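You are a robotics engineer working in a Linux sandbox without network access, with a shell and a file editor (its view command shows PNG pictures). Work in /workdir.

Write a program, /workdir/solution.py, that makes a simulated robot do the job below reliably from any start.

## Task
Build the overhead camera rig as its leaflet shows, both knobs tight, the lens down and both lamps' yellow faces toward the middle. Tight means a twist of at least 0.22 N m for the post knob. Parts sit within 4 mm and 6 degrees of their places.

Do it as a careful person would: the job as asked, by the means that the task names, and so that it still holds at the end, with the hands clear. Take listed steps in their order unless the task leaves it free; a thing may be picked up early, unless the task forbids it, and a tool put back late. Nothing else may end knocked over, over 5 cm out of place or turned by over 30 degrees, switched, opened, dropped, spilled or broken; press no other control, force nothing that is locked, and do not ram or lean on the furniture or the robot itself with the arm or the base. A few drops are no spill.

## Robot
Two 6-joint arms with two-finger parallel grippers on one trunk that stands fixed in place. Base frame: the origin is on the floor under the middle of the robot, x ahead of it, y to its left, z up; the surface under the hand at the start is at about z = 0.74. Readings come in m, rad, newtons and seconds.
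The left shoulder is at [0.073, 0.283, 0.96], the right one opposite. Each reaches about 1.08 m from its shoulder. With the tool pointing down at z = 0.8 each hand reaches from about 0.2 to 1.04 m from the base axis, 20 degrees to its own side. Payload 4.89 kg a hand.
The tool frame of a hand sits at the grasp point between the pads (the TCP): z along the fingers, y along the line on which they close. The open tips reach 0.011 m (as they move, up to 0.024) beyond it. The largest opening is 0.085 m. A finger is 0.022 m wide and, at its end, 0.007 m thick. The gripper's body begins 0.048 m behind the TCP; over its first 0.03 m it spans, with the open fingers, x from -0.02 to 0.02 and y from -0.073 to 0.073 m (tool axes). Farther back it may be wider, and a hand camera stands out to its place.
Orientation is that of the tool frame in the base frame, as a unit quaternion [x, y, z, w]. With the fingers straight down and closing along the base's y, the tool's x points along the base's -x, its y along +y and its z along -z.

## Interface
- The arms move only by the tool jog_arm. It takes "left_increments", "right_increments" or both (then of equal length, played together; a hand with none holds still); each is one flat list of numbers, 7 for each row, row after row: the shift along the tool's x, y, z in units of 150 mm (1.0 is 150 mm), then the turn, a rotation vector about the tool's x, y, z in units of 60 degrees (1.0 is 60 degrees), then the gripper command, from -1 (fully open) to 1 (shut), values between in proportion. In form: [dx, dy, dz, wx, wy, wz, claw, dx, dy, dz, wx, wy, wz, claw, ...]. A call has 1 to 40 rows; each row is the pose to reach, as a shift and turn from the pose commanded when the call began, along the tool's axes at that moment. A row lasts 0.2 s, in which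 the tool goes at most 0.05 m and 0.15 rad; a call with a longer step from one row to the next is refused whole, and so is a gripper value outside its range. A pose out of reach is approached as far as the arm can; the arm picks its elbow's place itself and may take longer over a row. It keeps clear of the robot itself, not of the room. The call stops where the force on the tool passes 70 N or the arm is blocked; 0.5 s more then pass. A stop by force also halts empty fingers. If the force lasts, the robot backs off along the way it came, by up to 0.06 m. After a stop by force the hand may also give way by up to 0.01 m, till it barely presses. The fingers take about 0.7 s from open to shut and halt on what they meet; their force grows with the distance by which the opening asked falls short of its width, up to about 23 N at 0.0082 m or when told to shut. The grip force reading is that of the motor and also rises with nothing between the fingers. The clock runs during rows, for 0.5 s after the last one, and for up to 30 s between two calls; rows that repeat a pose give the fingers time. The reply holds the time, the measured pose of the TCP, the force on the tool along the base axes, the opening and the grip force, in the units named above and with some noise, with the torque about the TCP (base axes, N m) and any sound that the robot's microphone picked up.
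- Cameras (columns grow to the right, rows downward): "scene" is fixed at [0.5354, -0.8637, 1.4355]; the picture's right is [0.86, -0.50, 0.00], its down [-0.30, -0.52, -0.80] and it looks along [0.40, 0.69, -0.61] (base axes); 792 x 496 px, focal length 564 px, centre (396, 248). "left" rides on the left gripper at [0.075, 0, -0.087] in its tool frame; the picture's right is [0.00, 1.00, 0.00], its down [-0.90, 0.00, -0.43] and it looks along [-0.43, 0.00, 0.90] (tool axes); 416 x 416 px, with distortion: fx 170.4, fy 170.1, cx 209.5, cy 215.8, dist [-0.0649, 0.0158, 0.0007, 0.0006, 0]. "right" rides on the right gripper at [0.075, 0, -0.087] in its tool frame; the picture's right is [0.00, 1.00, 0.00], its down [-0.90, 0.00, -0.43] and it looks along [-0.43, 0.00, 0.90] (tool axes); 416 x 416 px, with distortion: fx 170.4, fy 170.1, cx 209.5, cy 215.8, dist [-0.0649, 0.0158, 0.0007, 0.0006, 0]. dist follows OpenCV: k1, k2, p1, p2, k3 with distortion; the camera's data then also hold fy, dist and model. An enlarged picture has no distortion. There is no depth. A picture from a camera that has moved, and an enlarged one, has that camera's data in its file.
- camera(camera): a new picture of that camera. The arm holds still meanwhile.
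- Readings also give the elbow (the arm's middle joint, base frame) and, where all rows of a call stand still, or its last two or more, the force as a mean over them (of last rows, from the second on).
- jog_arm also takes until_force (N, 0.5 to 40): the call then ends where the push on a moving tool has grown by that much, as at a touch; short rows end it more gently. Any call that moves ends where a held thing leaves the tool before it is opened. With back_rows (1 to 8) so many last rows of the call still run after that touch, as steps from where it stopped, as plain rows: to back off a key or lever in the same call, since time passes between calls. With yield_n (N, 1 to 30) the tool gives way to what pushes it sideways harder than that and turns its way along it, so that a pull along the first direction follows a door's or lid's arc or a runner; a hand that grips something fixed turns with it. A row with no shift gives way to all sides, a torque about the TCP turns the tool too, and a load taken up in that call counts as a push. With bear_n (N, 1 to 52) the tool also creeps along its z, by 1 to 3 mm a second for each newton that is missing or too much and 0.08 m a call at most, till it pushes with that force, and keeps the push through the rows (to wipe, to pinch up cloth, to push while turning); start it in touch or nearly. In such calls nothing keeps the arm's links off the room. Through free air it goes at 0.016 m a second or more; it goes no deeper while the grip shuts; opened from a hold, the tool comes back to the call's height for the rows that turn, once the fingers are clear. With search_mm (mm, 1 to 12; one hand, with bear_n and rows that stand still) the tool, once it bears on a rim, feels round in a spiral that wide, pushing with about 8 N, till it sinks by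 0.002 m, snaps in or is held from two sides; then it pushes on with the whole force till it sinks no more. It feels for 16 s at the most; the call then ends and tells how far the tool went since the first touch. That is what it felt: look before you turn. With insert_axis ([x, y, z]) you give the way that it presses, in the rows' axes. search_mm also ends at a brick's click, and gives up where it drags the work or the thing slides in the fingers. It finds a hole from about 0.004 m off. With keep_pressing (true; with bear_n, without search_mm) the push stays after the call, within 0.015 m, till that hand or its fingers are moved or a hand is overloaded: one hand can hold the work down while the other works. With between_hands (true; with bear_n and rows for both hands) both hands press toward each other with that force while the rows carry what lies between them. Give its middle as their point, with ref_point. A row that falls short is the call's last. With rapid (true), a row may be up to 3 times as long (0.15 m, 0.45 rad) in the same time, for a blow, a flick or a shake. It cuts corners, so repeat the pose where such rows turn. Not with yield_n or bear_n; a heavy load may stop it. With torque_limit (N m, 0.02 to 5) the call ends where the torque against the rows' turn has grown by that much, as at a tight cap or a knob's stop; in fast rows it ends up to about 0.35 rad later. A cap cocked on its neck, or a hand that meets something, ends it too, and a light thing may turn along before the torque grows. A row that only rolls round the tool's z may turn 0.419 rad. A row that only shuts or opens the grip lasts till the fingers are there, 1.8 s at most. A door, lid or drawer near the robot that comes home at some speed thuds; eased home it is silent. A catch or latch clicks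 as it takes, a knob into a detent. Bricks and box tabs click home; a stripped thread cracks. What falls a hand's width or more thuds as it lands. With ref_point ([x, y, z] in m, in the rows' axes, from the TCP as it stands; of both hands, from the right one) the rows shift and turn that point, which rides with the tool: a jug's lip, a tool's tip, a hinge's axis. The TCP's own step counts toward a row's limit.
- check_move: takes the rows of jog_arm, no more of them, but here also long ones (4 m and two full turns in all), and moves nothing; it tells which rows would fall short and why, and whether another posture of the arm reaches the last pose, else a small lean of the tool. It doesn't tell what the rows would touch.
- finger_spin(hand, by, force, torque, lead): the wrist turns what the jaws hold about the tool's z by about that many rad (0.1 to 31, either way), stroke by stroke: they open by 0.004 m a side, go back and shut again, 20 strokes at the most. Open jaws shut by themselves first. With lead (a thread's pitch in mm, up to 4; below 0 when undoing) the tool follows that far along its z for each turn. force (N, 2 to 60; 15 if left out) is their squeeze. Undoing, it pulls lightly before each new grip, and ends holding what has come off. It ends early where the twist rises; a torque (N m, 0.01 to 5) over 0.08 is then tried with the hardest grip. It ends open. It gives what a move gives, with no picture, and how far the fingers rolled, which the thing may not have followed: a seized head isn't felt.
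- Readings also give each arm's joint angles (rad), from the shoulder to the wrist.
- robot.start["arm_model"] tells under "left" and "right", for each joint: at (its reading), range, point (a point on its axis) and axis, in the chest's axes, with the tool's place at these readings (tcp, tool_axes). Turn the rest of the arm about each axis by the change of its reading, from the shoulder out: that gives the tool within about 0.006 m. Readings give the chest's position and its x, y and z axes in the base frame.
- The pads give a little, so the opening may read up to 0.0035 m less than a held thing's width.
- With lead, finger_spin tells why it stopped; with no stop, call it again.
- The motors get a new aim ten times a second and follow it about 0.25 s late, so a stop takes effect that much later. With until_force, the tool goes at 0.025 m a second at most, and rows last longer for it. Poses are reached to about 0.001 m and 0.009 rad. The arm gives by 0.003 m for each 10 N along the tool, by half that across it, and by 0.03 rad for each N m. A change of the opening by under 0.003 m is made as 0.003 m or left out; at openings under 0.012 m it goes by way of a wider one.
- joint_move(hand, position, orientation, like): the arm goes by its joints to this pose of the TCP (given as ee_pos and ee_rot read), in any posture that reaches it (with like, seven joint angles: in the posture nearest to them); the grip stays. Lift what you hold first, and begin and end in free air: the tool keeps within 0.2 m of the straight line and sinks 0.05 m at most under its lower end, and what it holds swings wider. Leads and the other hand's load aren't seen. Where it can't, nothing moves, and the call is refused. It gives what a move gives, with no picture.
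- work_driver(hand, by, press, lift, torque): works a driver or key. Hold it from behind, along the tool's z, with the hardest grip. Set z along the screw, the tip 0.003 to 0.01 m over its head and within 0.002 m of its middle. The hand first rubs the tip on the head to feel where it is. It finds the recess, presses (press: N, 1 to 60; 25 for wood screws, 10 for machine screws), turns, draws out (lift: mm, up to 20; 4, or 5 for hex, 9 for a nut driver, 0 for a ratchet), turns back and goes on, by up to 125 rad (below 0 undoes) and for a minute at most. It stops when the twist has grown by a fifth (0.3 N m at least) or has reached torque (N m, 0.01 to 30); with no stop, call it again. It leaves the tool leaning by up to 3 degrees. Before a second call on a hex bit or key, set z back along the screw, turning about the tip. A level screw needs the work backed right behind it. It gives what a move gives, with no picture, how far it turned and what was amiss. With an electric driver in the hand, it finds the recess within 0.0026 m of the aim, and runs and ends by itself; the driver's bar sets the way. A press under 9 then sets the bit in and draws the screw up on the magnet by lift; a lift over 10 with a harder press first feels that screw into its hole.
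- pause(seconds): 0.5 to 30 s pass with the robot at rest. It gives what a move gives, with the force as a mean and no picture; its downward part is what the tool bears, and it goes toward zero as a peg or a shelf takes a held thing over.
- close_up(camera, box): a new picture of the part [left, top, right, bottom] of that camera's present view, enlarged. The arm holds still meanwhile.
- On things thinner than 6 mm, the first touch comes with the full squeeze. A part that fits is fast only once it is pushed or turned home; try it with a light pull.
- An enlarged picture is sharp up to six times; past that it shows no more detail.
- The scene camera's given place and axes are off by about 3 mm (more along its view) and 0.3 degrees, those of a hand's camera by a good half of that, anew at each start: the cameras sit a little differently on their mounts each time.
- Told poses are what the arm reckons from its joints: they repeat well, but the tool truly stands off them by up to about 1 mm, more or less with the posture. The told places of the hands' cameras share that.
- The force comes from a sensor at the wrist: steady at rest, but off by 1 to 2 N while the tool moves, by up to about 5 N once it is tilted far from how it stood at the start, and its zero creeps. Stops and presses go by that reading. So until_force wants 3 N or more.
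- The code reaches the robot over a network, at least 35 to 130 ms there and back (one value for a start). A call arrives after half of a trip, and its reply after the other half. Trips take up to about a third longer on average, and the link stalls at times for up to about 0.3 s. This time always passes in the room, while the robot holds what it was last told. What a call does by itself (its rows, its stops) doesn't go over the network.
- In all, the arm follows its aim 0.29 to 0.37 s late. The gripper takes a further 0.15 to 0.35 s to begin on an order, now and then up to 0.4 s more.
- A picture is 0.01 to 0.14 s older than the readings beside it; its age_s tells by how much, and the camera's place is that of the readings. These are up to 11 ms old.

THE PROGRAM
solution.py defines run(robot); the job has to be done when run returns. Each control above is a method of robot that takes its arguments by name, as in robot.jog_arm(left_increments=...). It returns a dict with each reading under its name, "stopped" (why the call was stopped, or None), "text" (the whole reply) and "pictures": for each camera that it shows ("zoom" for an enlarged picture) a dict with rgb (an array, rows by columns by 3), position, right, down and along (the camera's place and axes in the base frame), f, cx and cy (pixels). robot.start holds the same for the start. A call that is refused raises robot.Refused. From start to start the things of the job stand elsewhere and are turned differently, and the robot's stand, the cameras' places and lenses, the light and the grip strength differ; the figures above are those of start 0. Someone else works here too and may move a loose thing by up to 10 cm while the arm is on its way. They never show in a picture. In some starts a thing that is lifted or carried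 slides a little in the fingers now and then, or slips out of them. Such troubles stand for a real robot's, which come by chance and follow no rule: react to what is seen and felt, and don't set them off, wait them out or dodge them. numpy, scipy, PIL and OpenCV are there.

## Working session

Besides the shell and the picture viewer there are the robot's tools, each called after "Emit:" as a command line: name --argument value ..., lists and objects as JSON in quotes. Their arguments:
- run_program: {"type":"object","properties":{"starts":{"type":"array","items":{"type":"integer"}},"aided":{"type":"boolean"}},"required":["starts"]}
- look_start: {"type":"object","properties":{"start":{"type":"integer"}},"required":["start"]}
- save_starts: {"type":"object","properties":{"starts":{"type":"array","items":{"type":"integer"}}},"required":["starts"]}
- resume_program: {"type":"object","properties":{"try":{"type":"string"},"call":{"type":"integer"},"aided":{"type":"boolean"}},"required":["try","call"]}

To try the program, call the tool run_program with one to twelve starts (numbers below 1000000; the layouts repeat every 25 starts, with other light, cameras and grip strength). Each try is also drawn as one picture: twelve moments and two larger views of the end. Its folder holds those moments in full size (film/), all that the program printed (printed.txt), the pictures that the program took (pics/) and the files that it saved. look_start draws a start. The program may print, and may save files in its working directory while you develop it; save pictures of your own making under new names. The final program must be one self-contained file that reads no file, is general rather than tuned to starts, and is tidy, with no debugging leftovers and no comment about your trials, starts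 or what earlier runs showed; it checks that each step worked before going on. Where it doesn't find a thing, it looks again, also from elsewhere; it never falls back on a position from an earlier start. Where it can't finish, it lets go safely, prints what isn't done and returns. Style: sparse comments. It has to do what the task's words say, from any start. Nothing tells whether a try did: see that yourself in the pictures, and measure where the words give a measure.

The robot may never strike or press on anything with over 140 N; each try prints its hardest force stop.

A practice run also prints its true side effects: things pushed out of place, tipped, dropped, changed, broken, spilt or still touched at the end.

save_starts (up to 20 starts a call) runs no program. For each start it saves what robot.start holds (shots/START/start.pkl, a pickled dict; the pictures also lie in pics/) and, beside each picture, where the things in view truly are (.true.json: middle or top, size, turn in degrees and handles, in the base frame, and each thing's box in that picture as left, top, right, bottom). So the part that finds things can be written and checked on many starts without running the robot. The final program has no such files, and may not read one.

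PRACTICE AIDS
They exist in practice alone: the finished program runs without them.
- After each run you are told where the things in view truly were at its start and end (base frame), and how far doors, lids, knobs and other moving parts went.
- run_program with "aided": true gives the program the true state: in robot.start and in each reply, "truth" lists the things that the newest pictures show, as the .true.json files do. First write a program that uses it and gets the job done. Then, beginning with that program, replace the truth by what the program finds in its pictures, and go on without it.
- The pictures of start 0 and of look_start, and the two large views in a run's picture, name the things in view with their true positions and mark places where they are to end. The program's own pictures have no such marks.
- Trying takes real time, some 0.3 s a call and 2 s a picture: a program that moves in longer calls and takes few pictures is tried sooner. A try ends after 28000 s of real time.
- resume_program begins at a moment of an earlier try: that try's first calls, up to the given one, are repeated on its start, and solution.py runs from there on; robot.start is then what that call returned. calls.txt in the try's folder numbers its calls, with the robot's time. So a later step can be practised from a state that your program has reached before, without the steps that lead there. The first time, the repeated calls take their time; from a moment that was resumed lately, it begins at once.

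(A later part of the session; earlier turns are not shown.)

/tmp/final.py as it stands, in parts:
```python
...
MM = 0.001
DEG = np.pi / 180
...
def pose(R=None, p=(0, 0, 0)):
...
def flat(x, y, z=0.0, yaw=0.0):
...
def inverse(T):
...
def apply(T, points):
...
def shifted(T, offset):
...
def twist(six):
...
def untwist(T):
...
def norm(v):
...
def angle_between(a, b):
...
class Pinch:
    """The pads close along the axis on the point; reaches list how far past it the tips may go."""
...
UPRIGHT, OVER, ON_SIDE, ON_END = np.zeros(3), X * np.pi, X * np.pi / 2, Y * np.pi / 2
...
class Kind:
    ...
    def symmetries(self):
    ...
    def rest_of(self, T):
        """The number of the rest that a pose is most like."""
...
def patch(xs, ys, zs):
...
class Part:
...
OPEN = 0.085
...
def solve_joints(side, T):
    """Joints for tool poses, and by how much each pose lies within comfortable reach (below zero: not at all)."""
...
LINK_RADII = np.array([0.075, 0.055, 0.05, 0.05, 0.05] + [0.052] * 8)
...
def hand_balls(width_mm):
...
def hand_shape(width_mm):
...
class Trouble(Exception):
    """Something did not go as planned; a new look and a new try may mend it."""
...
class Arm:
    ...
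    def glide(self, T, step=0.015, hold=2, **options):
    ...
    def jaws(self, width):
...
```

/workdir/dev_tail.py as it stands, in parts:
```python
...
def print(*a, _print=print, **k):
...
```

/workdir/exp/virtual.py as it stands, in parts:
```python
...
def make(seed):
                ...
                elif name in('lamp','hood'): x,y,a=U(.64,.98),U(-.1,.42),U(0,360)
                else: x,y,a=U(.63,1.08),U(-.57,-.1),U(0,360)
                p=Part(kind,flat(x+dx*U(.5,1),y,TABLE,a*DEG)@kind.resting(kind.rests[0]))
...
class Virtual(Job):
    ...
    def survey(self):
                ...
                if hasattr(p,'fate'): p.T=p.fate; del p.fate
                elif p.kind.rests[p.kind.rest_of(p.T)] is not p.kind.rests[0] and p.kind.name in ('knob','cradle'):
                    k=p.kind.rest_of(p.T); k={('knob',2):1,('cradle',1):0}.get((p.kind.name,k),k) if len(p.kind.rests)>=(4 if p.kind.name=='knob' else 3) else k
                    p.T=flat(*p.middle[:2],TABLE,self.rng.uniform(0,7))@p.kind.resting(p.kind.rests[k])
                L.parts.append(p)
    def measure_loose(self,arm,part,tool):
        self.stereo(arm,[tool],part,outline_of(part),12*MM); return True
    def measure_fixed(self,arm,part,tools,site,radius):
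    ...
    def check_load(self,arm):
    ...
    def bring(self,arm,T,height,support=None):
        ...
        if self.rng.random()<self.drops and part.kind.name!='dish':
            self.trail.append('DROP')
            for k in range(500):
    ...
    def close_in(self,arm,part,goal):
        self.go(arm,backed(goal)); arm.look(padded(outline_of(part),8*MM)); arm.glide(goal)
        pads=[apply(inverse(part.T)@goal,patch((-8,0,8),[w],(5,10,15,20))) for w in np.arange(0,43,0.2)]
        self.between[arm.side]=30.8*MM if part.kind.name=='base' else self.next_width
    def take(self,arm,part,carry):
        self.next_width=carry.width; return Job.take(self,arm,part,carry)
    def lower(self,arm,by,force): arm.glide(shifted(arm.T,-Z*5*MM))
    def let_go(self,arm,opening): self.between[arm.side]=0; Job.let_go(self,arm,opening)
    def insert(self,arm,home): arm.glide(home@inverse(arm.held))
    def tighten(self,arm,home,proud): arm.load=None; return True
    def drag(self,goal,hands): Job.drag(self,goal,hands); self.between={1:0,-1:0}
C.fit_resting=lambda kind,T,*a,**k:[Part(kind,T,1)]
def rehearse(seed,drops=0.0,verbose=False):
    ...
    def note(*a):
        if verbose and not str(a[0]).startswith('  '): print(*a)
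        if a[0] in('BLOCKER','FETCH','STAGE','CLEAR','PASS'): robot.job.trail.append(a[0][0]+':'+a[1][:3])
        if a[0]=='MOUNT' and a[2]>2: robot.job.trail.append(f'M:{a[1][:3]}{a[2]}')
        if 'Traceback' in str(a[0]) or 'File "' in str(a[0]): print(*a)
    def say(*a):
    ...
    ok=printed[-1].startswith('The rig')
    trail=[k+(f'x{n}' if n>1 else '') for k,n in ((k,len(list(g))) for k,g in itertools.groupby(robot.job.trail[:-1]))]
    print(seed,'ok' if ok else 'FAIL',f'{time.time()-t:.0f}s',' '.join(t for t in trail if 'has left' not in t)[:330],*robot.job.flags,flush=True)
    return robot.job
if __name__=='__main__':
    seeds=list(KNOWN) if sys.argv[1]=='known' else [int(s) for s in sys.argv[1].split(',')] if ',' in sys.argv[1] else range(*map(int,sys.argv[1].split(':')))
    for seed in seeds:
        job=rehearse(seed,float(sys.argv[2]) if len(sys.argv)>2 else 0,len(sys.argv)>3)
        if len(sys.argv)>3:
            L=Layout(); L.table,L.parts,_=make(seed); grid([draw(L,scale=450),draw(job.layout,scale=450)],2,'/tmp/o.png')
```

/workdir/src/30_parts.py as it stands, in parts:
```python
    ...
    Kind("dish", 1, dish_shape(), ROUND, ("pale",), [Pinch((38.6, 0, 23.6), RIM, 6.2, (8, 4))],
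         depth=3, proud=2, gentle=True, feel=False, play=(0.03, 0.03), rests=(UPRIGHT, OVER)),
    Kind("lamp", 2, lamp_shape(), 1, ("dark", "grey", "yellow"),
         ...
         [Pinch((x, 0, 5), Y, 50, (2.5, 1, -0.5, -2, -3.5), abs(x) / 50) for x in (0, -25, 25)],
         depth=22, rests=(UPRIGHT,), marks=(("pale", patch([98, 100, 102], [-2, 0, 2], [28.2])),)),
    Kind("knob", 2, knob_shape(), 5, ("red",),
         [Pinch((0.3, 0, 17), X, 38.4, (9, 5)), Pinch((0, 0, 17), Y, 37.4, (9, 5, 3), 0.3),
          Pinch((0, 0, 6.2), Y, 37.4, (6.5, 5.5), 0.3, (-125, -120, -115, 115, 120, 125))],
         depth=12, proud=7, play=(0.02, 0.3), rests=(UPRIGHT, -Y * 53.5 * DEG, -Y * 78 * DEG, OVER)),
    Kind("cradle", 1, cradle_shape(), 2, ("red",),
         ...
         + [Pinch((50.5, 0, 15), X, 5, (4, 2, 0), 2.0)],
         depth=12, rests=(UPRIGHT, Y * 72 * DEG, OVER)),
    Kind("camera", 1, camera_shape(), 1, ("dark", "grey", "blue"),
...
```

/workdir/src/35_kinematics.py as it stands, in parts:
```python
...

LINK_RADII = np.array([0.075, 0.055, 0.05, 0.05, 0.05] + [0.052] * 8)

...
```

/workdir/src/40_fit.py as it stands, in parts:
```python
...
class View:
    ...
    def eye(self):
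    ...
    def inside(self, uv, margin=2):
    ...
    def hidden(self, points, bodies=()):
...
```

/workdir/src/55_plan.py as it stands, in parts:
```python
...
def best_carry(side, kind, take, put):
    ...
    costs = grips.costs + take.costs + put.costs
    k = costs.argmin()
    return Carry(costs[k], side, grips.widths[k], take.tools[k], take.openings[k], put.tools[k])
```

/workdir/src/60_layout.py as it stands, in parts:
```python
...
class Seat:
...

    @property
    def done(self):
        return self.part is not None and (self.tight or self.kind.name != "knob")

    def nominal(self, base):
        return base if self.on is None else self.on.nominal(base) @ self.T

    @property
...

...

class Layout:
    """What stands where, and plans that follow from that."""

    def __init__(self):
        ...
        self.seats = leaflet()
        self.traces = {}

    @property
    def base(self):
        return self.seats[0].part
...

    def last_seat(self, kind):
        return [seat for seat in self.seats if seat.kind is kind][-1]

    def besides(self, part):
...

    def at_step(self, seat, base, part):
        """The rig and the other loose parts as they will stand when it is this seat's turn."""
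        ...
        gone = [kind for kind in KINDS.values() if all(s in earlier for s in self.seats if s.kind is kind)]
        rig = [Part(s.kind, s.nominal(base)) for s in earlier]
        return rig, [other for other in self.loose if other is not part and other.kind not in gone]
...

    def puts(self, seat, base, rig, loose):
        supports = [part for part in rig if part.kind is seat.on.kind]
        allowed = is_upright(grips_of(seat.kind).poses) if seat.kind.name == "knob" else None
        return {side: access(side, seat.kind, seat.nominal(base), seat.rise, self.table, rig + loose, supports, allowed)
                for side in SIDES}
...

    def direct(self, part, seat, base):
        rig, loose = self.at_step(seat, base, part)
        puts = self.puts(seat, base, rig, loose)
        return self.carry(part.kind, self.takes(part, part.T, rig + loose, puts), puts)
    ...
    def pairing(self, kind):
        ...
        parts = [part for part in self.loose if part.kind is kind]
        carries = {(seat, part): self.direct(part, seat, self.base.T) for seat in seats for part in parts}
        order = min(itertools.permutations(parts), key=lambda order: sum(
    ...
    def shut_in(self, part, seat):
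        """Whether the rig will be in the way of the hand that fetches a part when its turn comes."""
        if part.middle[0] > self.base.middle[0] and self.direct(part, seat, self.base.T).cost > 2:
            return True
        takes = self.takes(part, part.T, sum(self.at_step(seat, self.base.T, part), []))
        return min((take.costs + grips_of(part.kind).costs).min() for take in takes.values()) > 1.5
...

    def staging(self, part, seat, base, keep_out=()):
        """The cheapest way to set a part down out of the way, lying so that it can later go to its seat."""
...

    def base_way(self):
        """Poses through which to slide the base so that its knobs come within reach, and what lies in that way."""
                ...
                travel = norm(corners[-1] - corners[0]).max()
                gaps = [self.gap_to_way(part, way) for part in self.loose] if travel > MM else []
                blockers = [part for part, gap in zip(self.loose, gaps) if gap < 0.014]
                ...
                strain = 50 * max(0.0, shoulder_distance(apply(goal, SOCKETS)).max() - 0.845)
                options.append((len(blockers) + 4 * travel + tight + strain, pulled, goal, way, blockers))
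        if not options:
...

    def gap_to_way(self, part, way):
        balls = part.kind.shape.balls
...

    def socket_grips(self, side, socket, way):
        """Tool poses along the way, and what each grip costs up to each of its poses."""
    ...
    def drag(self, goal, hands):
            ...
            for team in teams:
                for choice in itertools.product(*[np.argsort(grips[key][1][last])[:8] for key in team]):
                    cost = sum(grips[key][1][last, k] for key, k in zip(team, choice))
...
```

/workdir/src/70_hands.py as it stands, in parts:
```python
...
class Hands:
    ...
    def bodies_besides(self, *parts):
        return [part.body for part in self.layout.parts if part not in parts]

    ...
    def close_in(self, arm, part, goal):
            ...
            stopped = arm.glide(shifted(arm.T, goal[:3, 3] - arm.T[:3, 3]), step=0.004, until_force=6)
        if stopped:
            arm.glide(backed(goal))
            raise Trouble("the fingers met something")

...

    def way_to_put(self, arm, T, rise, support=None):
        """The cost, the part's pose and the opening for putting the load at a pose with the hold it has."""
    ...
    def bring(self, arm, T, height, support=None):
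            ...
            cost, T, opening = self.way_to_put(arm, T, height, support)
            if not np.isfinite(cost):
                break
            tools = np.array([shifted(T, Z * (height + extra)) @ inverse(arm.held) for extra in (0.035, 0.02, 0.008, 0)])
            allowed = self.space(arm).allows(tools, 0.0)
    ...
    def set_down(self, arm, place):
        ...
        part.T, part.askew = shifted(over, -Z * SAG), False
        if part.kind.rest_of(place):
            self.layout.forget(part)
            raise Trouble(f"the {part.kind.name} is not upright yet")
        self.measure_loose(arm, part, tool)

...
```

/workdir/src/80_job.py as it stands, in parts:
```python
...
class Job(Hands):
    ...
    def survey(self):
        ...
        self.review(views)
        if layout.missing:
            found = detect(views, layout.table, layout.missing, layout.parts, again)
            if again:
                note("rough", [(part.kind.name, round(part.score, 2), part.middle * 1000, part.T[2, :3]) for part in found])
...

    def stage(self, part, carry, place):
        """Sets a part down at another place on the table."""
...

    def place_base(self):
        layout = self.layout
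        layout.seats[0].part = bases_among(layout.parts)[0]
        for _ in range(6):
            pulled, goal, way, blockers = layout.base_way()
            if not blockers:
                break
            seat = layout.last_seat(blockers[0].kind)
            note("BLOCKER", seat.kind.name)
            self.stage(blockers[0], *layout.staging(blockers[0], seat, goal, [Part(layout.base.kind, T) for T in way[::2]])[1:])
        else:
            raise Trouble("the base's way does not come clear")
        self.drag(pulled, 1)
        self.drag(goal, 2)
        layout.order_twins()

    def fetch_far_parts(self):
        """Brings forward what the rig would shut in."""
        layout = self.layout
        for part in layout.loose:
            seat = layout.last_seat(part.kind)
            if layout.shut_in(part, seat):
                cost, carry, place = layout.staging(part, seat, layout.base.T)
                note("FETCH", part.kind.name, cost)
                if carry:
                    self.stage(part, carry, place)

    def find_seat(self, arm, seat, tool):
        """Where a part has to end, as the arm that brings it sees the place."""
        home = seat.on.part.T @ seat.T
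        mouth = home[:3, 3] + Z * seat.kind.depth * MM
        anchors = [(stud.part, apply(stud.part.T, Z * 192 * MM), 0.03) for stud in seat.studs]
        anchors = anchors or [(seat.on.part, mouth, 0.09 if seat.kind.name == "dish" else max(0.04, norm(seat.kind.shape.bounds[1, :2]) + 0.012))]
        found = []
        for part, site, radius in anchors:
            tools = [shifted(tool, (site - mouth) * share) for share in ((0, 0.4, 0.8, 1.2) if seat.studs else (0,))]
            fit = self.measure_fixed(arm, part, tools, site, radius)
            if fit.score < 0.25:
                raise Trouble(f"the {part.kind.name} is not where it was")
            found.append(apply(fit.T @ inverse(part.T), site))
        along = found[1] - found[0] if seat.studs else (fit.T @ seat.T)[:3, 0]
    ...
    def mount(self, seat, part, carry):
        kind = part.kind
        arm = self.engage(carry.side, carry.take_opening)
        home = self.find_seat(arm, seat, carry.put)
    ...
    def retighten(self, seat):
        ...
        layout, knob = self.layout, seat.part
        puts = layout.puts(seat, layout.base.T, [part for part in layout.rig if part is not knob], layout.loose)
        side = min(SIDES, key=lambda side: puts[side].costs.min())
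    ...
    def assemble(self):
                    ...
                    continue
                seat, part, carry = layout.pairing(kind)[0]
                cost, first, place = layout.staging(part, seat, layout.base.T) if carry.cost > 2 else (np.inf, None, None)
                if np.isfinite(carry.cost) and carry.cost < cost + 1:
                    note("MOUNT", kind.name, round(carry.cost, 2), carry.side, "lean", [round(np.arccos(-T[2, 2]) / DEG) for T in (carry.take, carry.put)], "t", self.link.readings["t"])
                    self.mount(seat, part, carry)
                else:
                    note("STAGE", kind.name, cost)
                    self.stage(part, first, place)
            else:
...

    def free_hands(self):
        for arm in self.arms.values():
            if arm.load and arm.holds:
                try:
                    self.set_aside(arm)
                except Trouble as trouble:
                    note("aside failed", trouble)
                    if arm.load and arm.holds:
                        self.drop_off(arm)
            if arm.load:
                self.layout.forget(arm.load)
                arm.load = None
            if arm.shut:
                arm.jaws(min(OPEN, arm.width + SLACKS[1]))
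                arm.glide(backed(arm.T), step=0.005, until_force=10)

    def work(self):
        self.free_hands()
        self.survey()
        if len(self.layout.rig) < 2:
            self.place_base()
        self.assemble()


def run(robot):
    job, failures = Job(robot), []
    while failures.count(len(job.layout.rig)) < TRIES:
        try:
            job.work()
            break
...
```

```bash
cd /workdir && cat sub.py && cat > /tmp/e1.py <<'E'
from sub import sub
sub('80','[round(np.arccos(-T[2, 2]) / DEG) for T in (carry.take, carry.put)]','[round(angle_between(T[:3, 2], -Z) / DEG) for T in (carry.take, carry.put)]')
sub('35','LINK_RADII = np.array([0.075, 0.055, 0.05, 0.05, 0.05] + [0.052] * 8)','LINK_RADII = np.array([0.08, 0.06, 0.06, 0.06, 0.06] + [0.08] * 3 + [0.06] * 2 + [0.052] * 3)')
sub('50','''            if stopped:
                return stopped
        return None''','''            if stopped and "blocked" in stopped:
                raise Trouble(stopped)
            if stopped:
                return stopped
        return None''')
# parts
sub('30','depth=22, rests=(UPRIGHT,), marks','depth=22, rests=(UPRIGHT, OVER), marks')
sub('30','''          Pinch((0, 0, 6.2), Y, 37.4, (6.5, 5.5), 0.3, (-125, -120, -115, 115, 120, 125))],
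         depth=12, proud=7, play=(0.02, 0.3), rests=(UPRIGHT, -Y * 53.5 * DEG, -Y * 78 * DEG, OVER)),''','''          Pinch((0, 0, 6), Y, 20, (4, 1), 0.3, tuple(range(130, 231, 10)))],
         depth=12, proud=7, play=(0.02, 0.3), rests=(UPRIGHT, -Y * 53.5 * DEG, OVER)),''')
sub('30','rests=(UPRIGHT, Y * 72 * DEG, OVER)','rests=(UPRIGHT, OVER)')
# layout: lane and site
sub('60','''        self.traces = {}

''','''        self.traces = {}
        self.lane = []

''')
sub('60','''    @property
    def rig(self):''','''    @property
    def site(self):
        """Where the base is to stand: at the end of its lane while it has yet to slide along that."""
        return self.lane[-1] if len(self.lane) else self.base.T

    @property
    def rig(self):''')
sub('60','''    def last_seat(self, kind):
        return [seat for seat in self.seats if seat.kind is kind][-1]
''','''    def seat_for(self, part):
        """The open seat of a part's kind that its twin serves worst."""
        twins = [other for other in self.loose if other.kind is part.kind and other is not part]
        seats = [seat for seat in self.seats[::-1] if seat.kind is part.kind and not seat.part]
        return max(seats, key=lambda seat: any(self.direct(twin, seat).cost > 2 for twin in twins))
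''')
sub('60','''    def at_step(self, seat, base, part):''','''    def at_step(self, seat, part):''')
sub('60','s.nominal(base)) for s in earlier','s.nominal(self.site)) for s in earlier')
sub('60','def puts(self, seat, base, rig, loose):','def puts(self, seat, rig, loose):')
sub('60','access(side, seat.kind, seat.nominal(base), seat.rise','access(side, seat.kind, seat.nominal(self.site), seat.rise')
sub('60','''    def direct(self, part, seat, base):
        rig, loose = self.at_step(seat, base, part)
        puts = self.puts(seat, base, rig, loose)''','''    def direct(self, part, seat):
        rig, loose = self.at_step(seat, part)
        puts = self.puts(seat, rig, loose)''')
sub('60','self.direct(part, seat, self.base.T) for seat in seats','self.direct(part, seat) for seat in seats')
sub('60','self.direct(part, seat, self.base.T).cost > 2','self.direct(part, seat).cost > 2')
sub('60','sum(self.at_step(seat, self.base.T, part), [])','sum(self.at_step(seat, part), [])')
sub('60','''        kind = part.kind
        spots =''','''        kind, parts = part.kind, parts + [Part(self.base.kind, T) for T in self.lane[::2]]
        spots =''')
sub('60','''            k = costs.argmin()
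            yield costs[k], places[k]
''','''            k = costs.argmin()
            there = Part(kind, places[k])
            if gap_between(there, parts) < 0.014 or (len(self.lane) and gap_to_lane(there, self.lane) < 0.018):
                costs[k] = np.inf
                continue
            yield costs[k], places[k]
''')
old=open('/workdir/src/60_layout.py').read()
a=old.index('    def staging(self'); b=old.index('    def base_way(self')
sub('60',old[a:b],'''    def staging(self, part, seat, keep_out=()):
        """The cheapest way to set a part down out of the way, lying so that it can later go to its seat."""
        rig, loose = self.at_step(seat, part)
        kind, now = part.kind, self.besides(part)
        takes, puts = self.takes(part, part.T, now), self.puts(seat, rig, loose)
        best = Staging()
        rests = [(rest, 1) for rest in kind.rests[:kind.rest_of(part.T) + 1]]
        for rest, hands in rests[:1] + [(kind.rests[0], 2)] * (len(rests) > 1) + rests[1:]:
            usual = rest is kind.rests[0]
            places = self.free_places(part, seat.nominal(self.site), [*now, *keep_out], rest)
            for tried, (cost, place) in enumerate(itertools.islice(places, 60 if usual else 24)):
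                if best.cost < hands ** 2 + 0.15 * tried:
                    break
                lands = self.takes(part, shifted(place, Z * SAG * (not usual)), now, takes if hands == 1 else None)
                carries = [self.carry(kind, takes, lands)] if hands == 1 else self.handover(part, takes, lands)
                cost += sum(carry.cost for carry in carries) if carries else np.inf
                if cost < best.cost:
                    later = self.carry(kind, self.takes(part, place, rig + loose, puts), puts).cost
                    best = min(best, Staging(cost + (later if usual else min(later, 4)), carries, place), key=lambda way: way.cost)
            if best.carries:
                break
        return best

    def handover(self, part, takes, lands):
        """Two carries that turn a part over: one hand lifts it, and the other takes it from that in the air."""
        grips, back = grips_of(part.kind), inverse(part.T)
        pairs = []
        for side in SIDES:
            first, second = grips.costs + takes[side].costs, grips.costs + lands[-side].costs
            for i, j, turn in itertools.product(cheapest(first, 14), cheapest(second, 24), part.kind.symmetries[:6]):
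                pairs.append((first[i] + second[j], side, i, j, back @ takes[side].tools[i], turn @ grips.poses[j]))
        fitting = (pair for pair in sorted(pairs, key=lambda pair: pair[0])
                   if hands_pass(pair[4], grips.widths[pair[2]], pair[5], grips.widths[pair[3]]))
        for cost, side, i, j, given, taken in itertools.islice(fitting, 8):
            T = meeting(part.kind, {side: given, -side: taken}, self.table, self.besides(part))
            if T is not None:
                return [Carry(cost, side, grips.widths[i], takes[side].tools[i], takes[side].openings[i], T @ given),
                        Carry(1.0, -side, grips.widths[j], T @ taken, grips.widths[j] + SLACKS[1], lands[-side].tools[j])]
        return []

    def clearing(self, part):
        """A loose neighbour of a part that is hemmed in, with a way to set it down elsewhere."""
        gaps = {other: gap_between(part, [other]) for other in self.loose}
        for other in sorted(gaps, key=gaps.get):
            if other is not part and gaps[other] < FAR:
                staging = self.staging(other, self.seat_for(other), [Part(self.base.kind, flat(*part.middle))])
                if staging.carries:
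                    return other, staging
        raise Trouble(f"the {part.kind.name} cannot be taken as it lies")

''')
sub('60','[self.gap_to_way(part, way) for part','[gap_to_lane(part, way) for part')
old=open('/workdir/src/60_layout.py').read()
a=old.index('    def gap_to_way(self'); b=old.index('    def socket_grips(self')
sub('60',old[a:b],'')
sub('60','''class Layout:
''','''def gap_between(part, others):
    balls = part.kind.shape.balls
    return gap_to_parts(apply(part.T, balls[:, :3]), balls[:, 3], others)


def gap_to_lane(part, lane):
    balls = part.kind.shape.balls
    local = np.abs(apply(inverse(lane), apply(part.T, balls[:, :3]))[..., :2])
    gaps = (norm(np.maximum(local - [0.17, 0.07], 0)) - balls[:, 3]).min(1)
    return min(gaps[-1] - (6 * MM if part.kind.name == "bar" else 0), gaps.min() + 6 * MM)


def cheapest(costs, count):
    return [k for k in np.argsort(costs)[:count] if np.isfinite(costs[k])]


@dataclass
class Staging:
    cost: float = np.inf
    carries: list = ()
    place: np.ndarray = None


class Layout:
''')
sub('60','np.argsort(grips[key][1][last])[:8] for key','cheapest(grips[key][1][last], 8) for key')
sub('60','''                if not np.isfinite(cost):
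                    break
                bodies''','''                bodies''')
sub('60','options.append((len(blockers) + 4 * travel + tight + strain, pulled, goal, way, blockers))','options.append((len(blockers) + 4 * travel + tight + strain, pulled, way, blockers))')
open('/workdir/src/55_plan.py','a').write('''

def hands_pass(A, width_a, B, width_b):
    """Whether each of two hands can come to its grip on a part, and leave it, while the other one holds on."""
    for moving, width, still, other in ((A, width_a, B, width_b), (B, width_b, A, width_a)):
        one, two = hand_balls(round((width + SLACKS[1]) / MM)), hand_balls(round(other / MM))
        centres = apply(np.array([backed(moving, by) for by in (0, BACK / 3, BACK)]), one[:, :3])
        gaps = norm(centres[:, :, None] - apply(still, two[:, :3])) - one[:, 3, None] - two[:, 3]
        if gaps.min() < 6 * MM or gaps[:, one[:, 3] > 0.013][..., two[:, 3] > 0.013].min() < 0.025:
            return False
    return True


def meeting(kind, grips, table, parts):
    """A pose for a part, low over the table, at which each side's hand can have its grip on it."""
    chance = np.random.default_rng(0)
    poses = np.tile(np.eye(4), (20000, 1, 1))
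    poses[:, :3, :3] = Rotation.from_quat(chance.normal(size=(len(poses), 4))).as_matrix()
    middles = chance.uniform((table.front + 0.06, -0.4, 0.86), (table.front + 0.2, 0.3, 1.12), (len(poses), 3))
    poses[:, :3, 3] = middles - poses[:, :3, :3] @ kind.middle
    joints = {side: solve_joints(side, np.stack([poses @ grip, backed(poses @ grip, 0.08)], 1)) for side, grip in grips.items()}
    costs = 4 * middles[:, 2] + 8 * np.maximum(0.14 - table.inside(middles), 0)
    for q, spare in joints.values():
        costs += np.where(spare.min(1) > 0.02, 0.5 * q[:, 0, 4] ** 2 + 0.05 * np.abs(q[:, 0, 5]), np.inf)
    best = np.argsort(costs)[:min(300, np.isfinite(costs).sum())]
    arms = [arm_balls(side, q[best], hand_balls(60)) for side, (q, _) in joints.items()]
    bodies = arms + [(apply(poses[best], kind.shape.balls[:, :3])[:, None], kind.shape.balls[:, 3])]
    room = np.min([np.minimum(gap_to_parts(*body, parts), gap_to_table(*body, table)).min(1, initial=1) for body in bodies], axis=0)
    links = [(centres[..., -len(LINK_RADII):, :], LINK_RADII) for centres, _ in arms]
    room = np.minimum(room, np.minimum(gap_to_balls(*links[0], *arms[1]), gap_to_balls(*links[1], *arms[0])).min(1, initial=1) - 0.01)
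    return poses[best[np.argmax(room > 0.03)]] if np.any(room > 0.03) else None
''')
# hands
sub('70','''        return [part.body for part in self.layout.parts if part not in parts]''','''        holding = [(hand_shape(round(arm.width / MM)), arm.T) for arm in self.arms.values() if arm.load in parts]
        return [part.body for part in self.layout.parts if part not in parts] + holding''')
old=open('/workdir/src/70_hands.py').read()
a=old.index('    def take(self'); b=old.index('    def way_to_put(self')
sub('70',old[a:b],'''    def seize(self, arm, part, grip, width):
        self.close_in(arm, part, part.T @ grip)
        arm.grip(max(0.0, width - part.kind.squash * MM))
        note("  grip", arm.name, arm.width, width, untwist(inverse(part.T @ grip) @ arm.T) * 1000)
        if not -0.2 * width - 3 * MM < arm.width - width < 3 * MM:
            raise Trouble(f"the fingers did not get the {part.kind.name}")
        arm.load, arm.grip_width, arm.clearest = part, arm.width, 0.42
        arm.held = arm.gripped = twist(untwist(inverse(arm.T) @ part.T @ grip) * [1, 0, 1, 0, 1, 0]) @ inverse(grip)

    def take(self, arm, part, carry):
        """Lifts a part; tells if instead it lay so differently that a new plan is needed."""
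        grip = inverse(part.T) @ carry.take
        if not self.measure_loose(arm, part, carry.take):
            return False
        self.seize(arm, part, grip, carry.width)
        arm.glide(shifted(arm.T, Z * LIFT), step=0.008)
        self.check_load(arm)
        return True

    def hand_over(self, giver, tool, carry):
        """Passes the load to the other hand, with the giver's tool at that pose."""
        part, taker = giver.load, self.arms[carry.side]
        grip = inverse(tool @ giver.gripped) @ carry.take
        self.go(giver, tool)
        self.check_load(giver)
        taker.jaws(carry.take_opening)
        fit = self.measure_fixed(taker, part, [carry.take], part.middle, 0.07)
        if fit.score < 0.2:
            raise Trouble(f"the other hand does not see the {part.kind.name}")
        part.T = nearest_alike(part.kind, fit.T, part.T)
        self.seize(taker, part, grip, carry.width)
        self.let_go(giver, giver.width + SLACKS[1])
        self.park(giver)
        self.check_load(taker)

''')
sub('70','''        if part.kind.rest_of(place):
            self.layout.forget(part)
            raise Trouble(f"the {part.kind.name} is not upright yet")
''','')
# job
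old=open('/workdir/src/80_job.py').read()
a=old.index('    def stage(self'); b=old.index('    def drag(self')
sub('80',old[a:b],'''    def stage(self, part, staging):
        """Sets a part down at another place on the table, or else a neighbour that is in the way."""
        if not staging.carries:
            part, staging = self.layout.clearing(part)
            note("CLEAR", part.kind.name)
        first, last = staging.carries[0], staging.carries[-1]
        arm = self.engage(first.side, first.take_opening)
        if self.take(arm, part, first):
            if last is not first:
                note("PASS", part.kind.name)
                self.hand_over(arm, first.put, last)
            self.set_down(self.arms[last.side], staging.place)

''')
old=open('/workdir/src/80_job.py').read()
a=old.index('    def place_base(self'); b=old.index('    def find_seat(self')
sub('80',old[a:b],'''    def place_base(self):
        layout = self.layout
        for _ in range(8):
            pulled, layout.lane, blockers = layout.base_way()
            if not blockers:
                break
            note("BLOCKER", blockers[0].kind.name)
            self.stage(blockers[0], layout.staging(blockers[0], layout.seat_for(blockers[0])))
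        else:
            raise Trouble("the base's way does not come clear")
        self.drag(pulled, 1)
        self.drag(layout.site, 2)
        layout.lane = []
        layout.order_twins()

    def lift_leaners(self):
        """Lays down the parts that lie on others before their turn, and looks for what they may have hidden."""
        layout = self.layout
        due = next((seat.kind for seat in layout.seats if not seat.done), None) if len(layout.rig) > 1 else None
        for part in layout.loose:
            if part.askew and part.kind is not due:
                staging = layout.staging(part, layout.seat_for(part))
                note("LEANER", part.kind.name, staging.cost)
                if staging.carries:
                    self.stage(part, staging)
                    if layout.missing:
                        self.survey()

    def fetch_far_parts(self):
        """Brings forward what the rig would shut in."""
        layout = self.layout
        for part in layout.loose:
            seat = layout.seat_for(part)
            if layout.shut_in(part, seat):
                staging = layout.staging(part, seat)
                note("FETCH", part.kind.name, staging.cost)
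                if staging.carries:
                    self.stage(part, staging)

''')
sub('80','''        if layout.missing:
            raise Trouble("not found: " + ", ".join(kind.name for kind in layout.missing))
''','''        if not bases_among(layout.parts):
            raise Trouble("the base is not found")
        layout.seats[0].part = bases_among(layout.parts)[0]
''')
sub('80','layout.puts(seat, layout.base.T, [part','layout.puts(seat, [part')
sub('80','''                seat, part, carry = layout.pairing(kind)[0]
                cost, first, place = layout.staging(part, seat, layout.base.T) if carry.cost > 2 else (np.inf, None, None)
                if np.isfinite(carry.cost) and carry.cost < cost + 1:''','''                if not any(part.kind is kind for part in layout.loose):
                    raise Trouble(f"the {kind.name} is not found")
                seat, part, carry = layout.pairing(kind)[0]
                staging = layout.staging(part, seat) if carry.cost > 2 else Staging()
                if np.isfinite(carry.cost) and carry.cost < staging.cost + 1:''')
sub('80','''                    note("STAGE", kind.name, cost)
                    self.stage(part, first, place)''','''                    note("STAGE", kind.name, staging.cost)
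                    self.stage(part, staging)''')
old=open('/workdir/src/80_job.py').read()
a=old.index('    def free_hands(self'); b=old.index('def run(robot)')
sub('80',old[a:b],'''    def free_hands(self):
        for arm in sorted(self.arms.values(), key=lambda arm: arm.load is not None):
            if arm.load and arm.holds:
                try:
                    self.park(self.arms[-arm.side])
                    self.set_aside(arm)
                except Trouble as trouble:
                    note("aside failed", trouble)
                    if arm.load and arm.holds:
                        self.drop_off(arm)
            if arm.load:
                self.layout.forget(arm.load)
                arm.load = None
            if arm.shut:
                arm.jaws(min(OPEN, arm.width + SLACKS[1]))
                arm.glide(backed(arm.T), step=0.005, until_force=10)

    def work(self):
        self.free_hands()
        self.survey()
        if self.layout.missing:
            self.survey()
        self.lift_leaners()
        if len(self.layout.rig) < 2:
            self.place_base()
        self.assemble()


''')
E
python3 /tmp/e1.py && python3 - <<'E'
import re
s=open('/workdir/exp/virtual.py').read()
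a=s.index("                elif p.kind.rests[p.kind.rest_of"); b=s.index("                L.parts.append(p)")
s=s[:a]+s[b:]
s=s.replace("                L.parts.append(p)\n","                L.parts.append(p)\n        L.seats[0].part=bases_among(L.parts)[0]\n")
s=s.replace("""    def take(self,arm,part,carry):
        self.next_width=carry.width; return Job.take(self,arm,part,carry)""","""    def seize(self,arm,part,grip,width):
        self.next_width=width; return Job.seize(self,arm,part,grip,width)""")
s=s.replace("""        pads=[apply(inverse(part.T)@goal,patch((-8,0,8),[w],(5,10,15,20))) for w in np.arange(0,43,0.2)]\n""","")
s=s.replace("""        if 'Traceback' in str(a[0]) or 'File "' in str(a[0]): print(*a)""","""        if 'File "' in str(a[0]) and not robot.job.flags: print(str(a[0])[-420:]); robot.job.flags.add('BUG')""")
s=s.replace("a[0] in('BLOCKER','FETCH','STAGE','CLEAR','PASS')","a[0] in('BLOCKER','FETCH','STAGE','CLEAR','PASS','LEANER')")
open('/workdir/exp/virtual.py','w').write(s)
E
cat > virt.sh <<'E'
#!/bin/bash
# virt.sh A B drops : two seed lists in parallel
cd /workdir; (python3 exp/virtual.py $1 $3 > /tmp/v1.txt 2>&1 & python3 exp/virtual.py $2 $3 > /tmp/v2.txt 2>&1; wait); cat /tmp/v1.txt /tmp/v2.txt | grep -E "${4:-.}" | cut -c1-260 | head -${5:-50}; cat /tmp/v1.txt /tmp/v2.txt | awk '$2=="ok"{a++} $2=="FAIL"{b++} END{print a+0" ok",b+0" failed"}'
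E
chmod +x virt.sh; ./virt.sh 0:8 8,9,10,11,22,23,24 0
```

```text
def sub(f,a,b,n=1):
    f=f if '/' in f or f.startswith('dev') else next(__import__('glob').iglob(f'/workdir/src/{f}*.py'))
    s=open(f).read(); assert s.count(a)>=1,(f,a); open(f,'w').write(s.replace(a,b) if n==0 else s.replace(a,b,n))
0 FAIL 172s B:bar C:hoo B:bar C:mic B:bar C:lam B:bar C:lam B:bar C:lam B:bar C:lam B:bar C:lam B:bar C:lam [base's way does not come clear] B:bar C:lam B:bar C:lam B:bar C:lam B:bar C:lam B:bar C:lam B:bar C:lam B:bar C:lam B:bar C:lam [base's way does not co
1 ok 35s F:knox2 F:pos
2 ok 37s B:bar F:kno S:pos
3 ok 31s F:knox2
4 ok 38s B:bar F:cra F:kno F:pos
5 ok 34s S:kno
6 ok 37s F:kno
7 ok 36s F:cra F:kno F:pos
8 ok 34s F:kno
9 ok 40s B:bar F:knox2
10 ok 38s B:bar C:lam B:bar F:cra F:kno
11 ok 48s B:bar F:kno
22 ok 36s B:bar
23 ok 34s B:bar F:kno
24 ok 33s F:knox2
14 ok 1 failed
```

```bash
cd /workdir && cat > /tmp/e2.py <<'E'
from sub import sub
old=open('/workdir/src/60_layout.py').read()
a=old.index('    def clearing(self'); b=old.index('    def base_way(self')
sub('60',old[a:b],'''    def clearing(self, part):
        """A loose part that hems a part in or takes up the room for it, with a way to set it down elsewhere."""
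        kind, seat = part.kind, self.seat_for(part)
        others = sorted((other for other in self.loose if other is not part), key=lambda other: gap_between(part, [other]))
        near = tuple(other for other in others if gap_between(part, [other]) < FAR)
        places = itertools.islice(self.free_places(part, seat.nominal(self.site), self.rig, kind.rests[0]), 60)
        crowds = [tuple(other for other in others if gap_between(Part(kind, T), [other]) < 0.03) for _, T in places]
        groups = sorted(filter(None, dict.fromkeys([*zip(near), *crowds])), key=len)
        for group in groups[:10] + [near + min(crowds, key=len, default=())]:
            thinned = copy(self)
            thinned.parts = [other for other in self.parts if other not in group]
            place = thinned.staging(part, seat).place
            for other in group if place is not None else ():
                staging = self.staging(other, self.seat_for(other), [Part(kind, place), Part(self.base.kind, flat(*part.middle))])
                if staging.carries:
                    return other, staging
        raise Trouble(f"the {kind.name} cannot be taken as it lies")

''')
sub('60','    def base_way(self):','    def base_way(self, awkward):')
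sub('60','''                options.append((len(blockers) + 4 * travel + tight + strain, pulled, way, blockers))''','''                moves = sum(1 + 0.5 * (part.kind.name == "bar") + 2 * (part in awkward) for part in blockers)
                options.append((moves + 4 * travel + tight + strain, pulled, way, blockers))''')
old=open('/workdir/src/80_job.py').read()
a=old.index('    def place_base(self'); b=old.index('        self.drag(pulled, 1)')
sub('80',old[a:b],'''    def place_base(self):
        layout, awkward = self.layout, []
        for _ in range(12):
            pulled, layout.lane, blockers = layout.base_way(awkward)
            if not blockers:
                break
            part = blockers[0]
            staging = layout.staging(part, layout.seat_for(part))
            note("BLOCKER", part.kind.name, staging.cost)
            if staging.carries or part in awkward:
                self.stage(part, staging)
            else:
                awkward.append(part)
        else:
            raise Trouble("the base's way does not come clear")
''')
E
python3 /tmp/e2.py; ./virt.sh 0,10,100,101,102,103,104,105,106,107,108,109 110:122 0
```

```text
0 ok 45s B:barx2 C:cra B:bar F:knox2
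10 ok 44s B:barx2 C:lam B:bar F:cra F:kno
100 FAIL 48s B:hoo F:cra F:cam F:kno F:cam S:cam [camera cannot be taken as it lies] S:cam [camera cannot be taken as it lies] S:cam [camera cannot be taken as it lies] S:cam [camera cannot be taken as it lies] S:cam [camera cannot be taken as it lies] S:cam [
101 ok 42s B:bar F:pos F:cra F:kno
102 ok 37s B:bar F:kno
103 ok 39s B:lam F:pos F:kno
104 ok 35s F:pos F:cra F:kno F:win
105 ok 34s F:kno
106 ok 33s B:lam F:cam F:kno
107 ok 32s F:kno
108 FAIL 53s B:lam F:pos F:cam F:kno F:cam S:cam [camera cannot be taken as it lies] S:cam [camera cannot be taken as it lies] S:cam [camera cannot be taken as it lies] S:cam [camera cannot be taken as it lies] S:cam [camera cannot be taken as it lies] S:cam [
109 ok 36s F:pos F:knox2
110 FAIL 56s B:bar F:pos F:cam F:kno F:win F:cam F:win S:cam [camera cannot be taken as it lies] S:cam [camera cannot be taken as it lies] S:cam [camera cannot be taken as it lies] S:cam [camera cannot be taken as it lies] S:cam [camera cannot be taken as it l
111 ok 41s B:bar F:pos F:cam
112 FAIL 49s B:hoo F:pos F:cam F:kno F:cam S:cam [camera cannot be taken as it lies] S:cam [camera cannot be taken as it lies] S:cam [camera cannot be taken as it lies] S:cam [camera cannot be taken as it lies] S:cam [camera cannot be taken as it lies] S:cam [
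113 FAIL 50s B:lam F:camx2 S:kno S:cam [camera cannot be taken as it lies] S:cam [camera cannot be taken as it lies] S:cam [camera cannot be taken as it lies] S:cam [camera cannot be taken as it lies] S:cam [camera cannot be taken as it lies] S:cam [camera can
114 ok 40s B:bar F:pos F:kno
115 ok 40s B:hoo F:cra S:pos S:kno
116 FAIL 54s B:bar B:kno F:pos F:cra F:cam F:kno F:cam S:cam [camera cannot be taken as it lies] S:cam [camera cannot be taken as it lies] S:cam [camera cannot be taken as it lies] S:cam [camera cannot be taken as it lies] S:cam [camera cannot be taken as it l
117 ok 32s F:cam S:kno
118 ok 33s F:pos F:cra F:kno
119 ok 38s S:kno
120 ok 36s F:kno
121 ok 38s B:bar B:hoo F:pos F:cam F:kno
18 ok 6 failed
```

```bash
cd /workdir && cat > /tmp/a4.py <<'E'
import sys; sys.path.insert(0,'/workdir/exp')
import virtual as V
from tools_plan import *
ims=[]
for seed in map(int,sys.argv[1].split(',')):
    job=V.rehearse(seed,float(sys.argv[2]))
    L=Layout(); L.table,L.parts,_=V.make(seed); ims+=[draw(L,scale=330,label=str(seed)),draw(job.layout,scale=330)]
    pickle.dump(dict(parts=[(p.kind.name,p.T,p.score,p.askew) for p in job.layout.parts],table=dict(job.layout.table.__dict__,cells=None),
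        seats=[(s.kind.name,s.nominal(np.eye(4)),job.layout.parts.index(s.part) if s.part in job.layout.parts else None) for s in job.layout.seats]),open(f'/tmp/end{seed}.pkl','wb'))
grid(ims,4,'/tmp/o.png')
E
cp /tmp/a4.py exp/vshow.py; python3 exp/vshow.py 100,113,108,112 0 | cut -c1-100
```

```text
100 FAIL 45s B:hoo F:cra F:cam F:kno F:cam S:cam [camera cannot be taken as it lies] S:cam [camera c
113 FAIL 47s B:lam F:camx2 S:kno S:cam [camera cannot be taken as it lies] S:cam [camera cannot be t
108 FAIL 48s B:lam F:pos F:cam F:kno F:cam S:cam [camera cannot be taken as it lies] S:cam [camera c
112 FAIL 45s B:hoo F:pos F:cam F:kno F:cam S:cam [camera cannot be taken as it lies] S:cam [camera c
```

View /tmp/o.png

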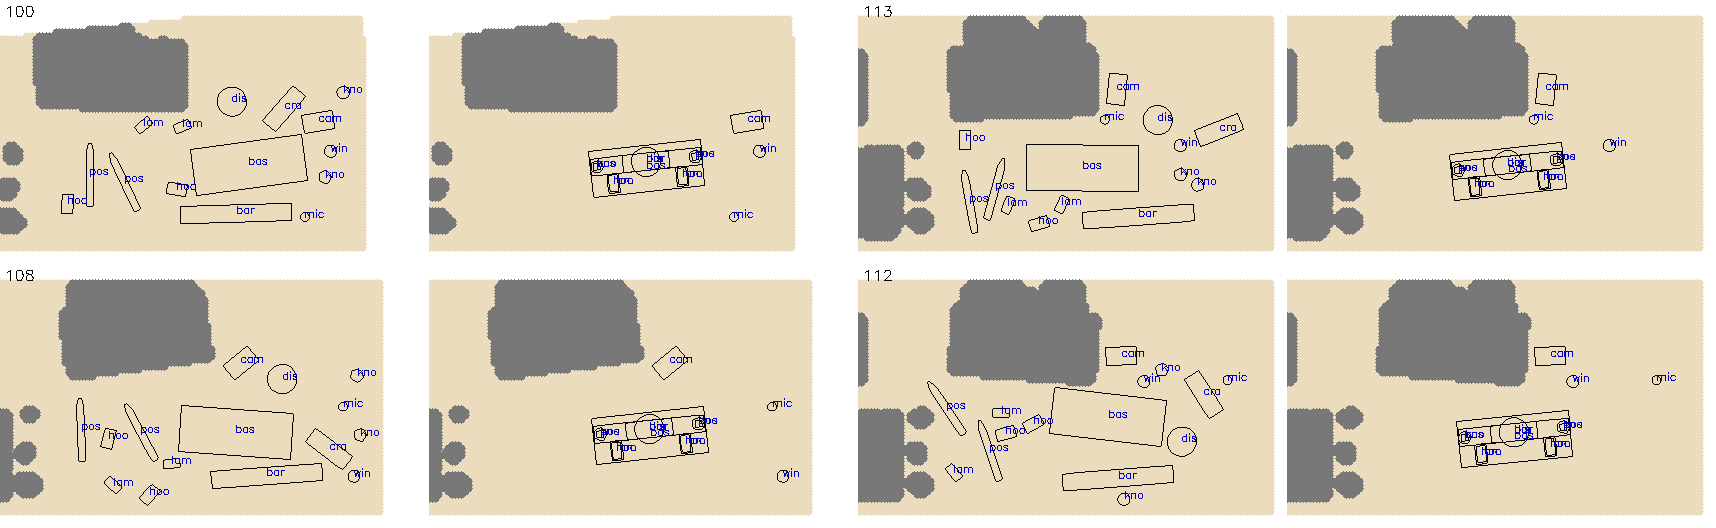

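```bash
cd /workdir && sed -i "s/                else: x,y,a=U(.63,1.08),U(-.57,-.1),U(0,360)/                else: x,y,a=U(.63,1.08 if name!='camera' or seed>=5000 else .92),U(-.57,-.1),U(0,360)/" exp/virtual.py && python3 - <<'E'
s=open('/workdir/exp/virtual.py').read()
s=s.replace("""    trail=[k+(f'x{n}' if n>1 else '') for k,n in ((k,len(list(g))) for k,g in itertools.groupby(robot.job.trail[:-1]))]
""","""    trail=[k+(f'x{n}' if n>1 else '') for k,n in ((k,len(list(g))) for k,g in itertools.groupby(robot.job.trail[:-1]))]
    for n in (2,3,4):
        k=0
        while k+2*n<=len(trail):
            if trail[k:k+n]==trail[k+n:k+2*n]: del trail[k:k+n]
            else: k+=1
""")
s=s.replace("self.trail.append('DROP')","self.trail.append('D:'+part.kind.name[:3])")
open('/workdir/exp/virtual.py','w').write(s)
E
./virt.sh 200:212 212:224 0.0
```

```text
200 ok 35s F:cra F:kno F:cra
201 ok 37s B:bar
202 ok 37s B:bar F:pos F:cra F:kno
203 ok 40s F:pos F:kno
204 ok 35s B:bar F:kno F:mic
205 ok 38s B:lam B:hoo B:kno F:cam F:kno
206 ok 35s B:bar F:pos F:kno
207 ok 28s F:pos F:kno
208 FAIL 36s B:bar F:posx2 F:knox2 S:kno [knob cannot be taken as it lies]
209 ok 34s F:pos F:cra F:kno
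210 ok 36s B:bar F:pos
211 ok 39s F:pos F:kno
212 ok 40s B:lam F:cra F:kno S:pos
213 ok 32s B:lam F:knox2
214 ok 30s F:pos F:cra S:kno
215 ok 30s B:bar F:kno
216 ok 40s B:bar F:pos F:cra F:kno
217 FAIL 40s B:bar F:posx2 F:knox3 S:kno [knob cannot be taken as it lies]
218 ok 38s B:bar F:pos F:kno F:mic
219 ok 31s F:kno
220 ok 38s B:bar F:pos F:kno
221 ok 32s F:kno
222 ok 32s B:bar F:kno
223 ok 37s B:hoo F:pos F:kno
22 ok 2 failed
```

```bash
cd /workdir && ./virt.sh 300:305 305:310 0.25
```

```text
Still running in the background as job /tmp/bash_jobs.1000/01275fd1033c (pid 12257).
```

```bash
cat /tmp/v1.txt /tmp/v2.txt | cut -c1-330
```

```text
300 ok 51s B:bar F:pos D:win0 D:win1
301 ok 105s F:kno D:lam3 D:hoo1 D:kno1 S:kno D:kno2 S:kno D:kno1 S:kno D:kno2 S:kno P:kno
302 ok 49s B:bar D:hoo2 D:bar1 S:bar P:bar D:bar0 D:kno1 D:cam5 S:cam
303 ok 41s B:bar F:pos F:kno D:kno0 D:kno1 S:kno D:cam1
304 FAIL 76s F:lam D:lam3 F:kno F:lam P:lam D:lam4 D:lam5 S:lam P:lam [there is no free way]x6
305 FAIL 413s B:pos F:cra F:kno D:hoo2 D:hoo1 S:hoo [hood cannot be taken as it lies]
306 ok 55s F:kno D:lam5 S:lam P:lam [there is no free way] D:kno1 S:kno D:kno0 D:cra0 D:cam1 D:mic1 D:win1
307 ok 78s D:hoo3 S:hoo P:hoo D:hoo2 S:hoo P:hoo D:hoo3 S:hoo P:hoo D:bar1 S:bar P:bar S:kno D:win1 D:win0
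308 FAIL 41s B:bar F:kno D:lam5 S:lam P:lam [there is no free way]x6 reach-28
```

```bash
cd /workdir && kill -- -$(cat /tmp/bash_jobs.1000/01275fd1033c/pid); tail -1 /tmp/v2.txt | cut -c1-200; python3 - <<'E'
from sub import sub
sub('60','''        best = Staging()
''','''        best = Staging()
        if not any(np.isfinite(take.costs).any() for take in takes.values()):
            return best
''')
sub('60','itertools.islice(places, 60 if usual else 24)','itertools.islice(places, 8 if hands == 2 else 60 if usual else 24)')
sub('55','raise Trouble("there is no free way")','note("NOWAY", self.side, self.tools[:, :3, 3], self.ends, self.end_gaps * 1000)\n            raise Trouble("there is no free way")')
E
(python3 exp/vshow.py 208,217 0 | cut -c1-100; cp /tmp/o.png /tmp/o1.png) & python3 exp/virtual.py 308, 0.25 v 2>&1 | tail -22 | cut -c1-200; wait
```

```text
308 FAIL 41s B:bar F:kno D:lam5 S:lam P:lam [there is no free way]x6 reach-28
Traceback (most recent call last):
  File "/workdir/exp/virtual.py", line 116, in <module>
    seeds=list(KNOWN) if sys.argv[1]=='known' else [int(s) for s in sys.argv[1].split(',')] if ',' in sys.argv[1] else range(*map(int,sys.argv[1].split(':')))
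                                                    ~~~^^^
ValueError: invalid literal for int() with base 10: ''
208 FAIL 31s B:bar F:posx2 F:knox2 S:kno [knob cannot be taken as it lies]
217 FAIL 32s B:bar F:posx2 F:knox3 S:kno [knob cannot be taken as it lies]
```

```bash
cd /workdir && python3 exp/virtual.py 308:309 0.25 v 2>&1 | tail -32 | head -16 | cut -c1-200; cat > /tmp/a5.py <<'E'
from tools_plan import *
np.set_printoptions(precision=3,suppress=True)
for s in (208,217):
    L=load_layout(pickle.load(open(f'/tmp/end{s}.pkl','rb')))
    for p in L.loose:
        if p.kind.name=='knob':
            print(s,p.middle,shoulder_distance(p.middle),[float(t.costs.min()) for t in L.takes(p,p.T,L.besides(p)).values()],[float(t.costs.min()) for t in L.takes(p,p.T,[]).values()])
E
python3 /tmp/a5.py
```

```text
NOWAY 1 [[ 0.66 -0.2   0.96]
 [ 0.44  0.6   1.06]] [[-0.56  0.97  1.5   1.41 -0.32 -2.64]
 [ 0.77 -0.2   1.97  0.    0.    0.77]] [[  7.    76.16  53.87  -3.98]
 [ 60.   240.77 755.64 222.32]]
aside failed there is no free way
NOWAY -1 [[ 0.79 -0.41  0.67]
 [ 0.44 -0.6   1.06]] [[-0.35  1.71  0.   -1.11  0.54  1.41]
 [-0.77 -0.2   1.97  0.    0.   -0.77]] [[ -26.59 -121.51  955.75 -196.51]
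 [  60.    336.14  540.15  229.8 ]]
Trouble: there is no free way
NOWAY -1 [[ 0.79 -0.41  0.67]
 [ 0.44 -0.6   1.06]] [[-0.35  1.71  0.   -1.11  0.54  1.41]
 [-0.77 -0.2   1.97  0.    0.   -0.77]] [[ -26.59 -121.51  955.75 -196.51]
 [  60.    336.14  540.15  229.8 ]]
Trouble: there is no free way
NOWAY -1 [[ 0.79 -0.41  0.67]
208 [ 1.114 -0.226  0.75 ] 1.071883758715127 [inf, inf] [inf, 0.8668372680225429]
208 [ 0.957 -0.344  0.75 ] 0.900339652847283 [inf, 0.04367681333406498] [inf, 0.01607078617401119]
217 [ 1.076 -0.102  0.75 ] 1.0642602847714218 [inf, inf] [inf, 0.7789731798748856]
217 [ 0.854 -0.441  0.75 ] 0.7947352950382952 [inf, 0.004783714216935024] [inf, 0.004783714216935024]
```

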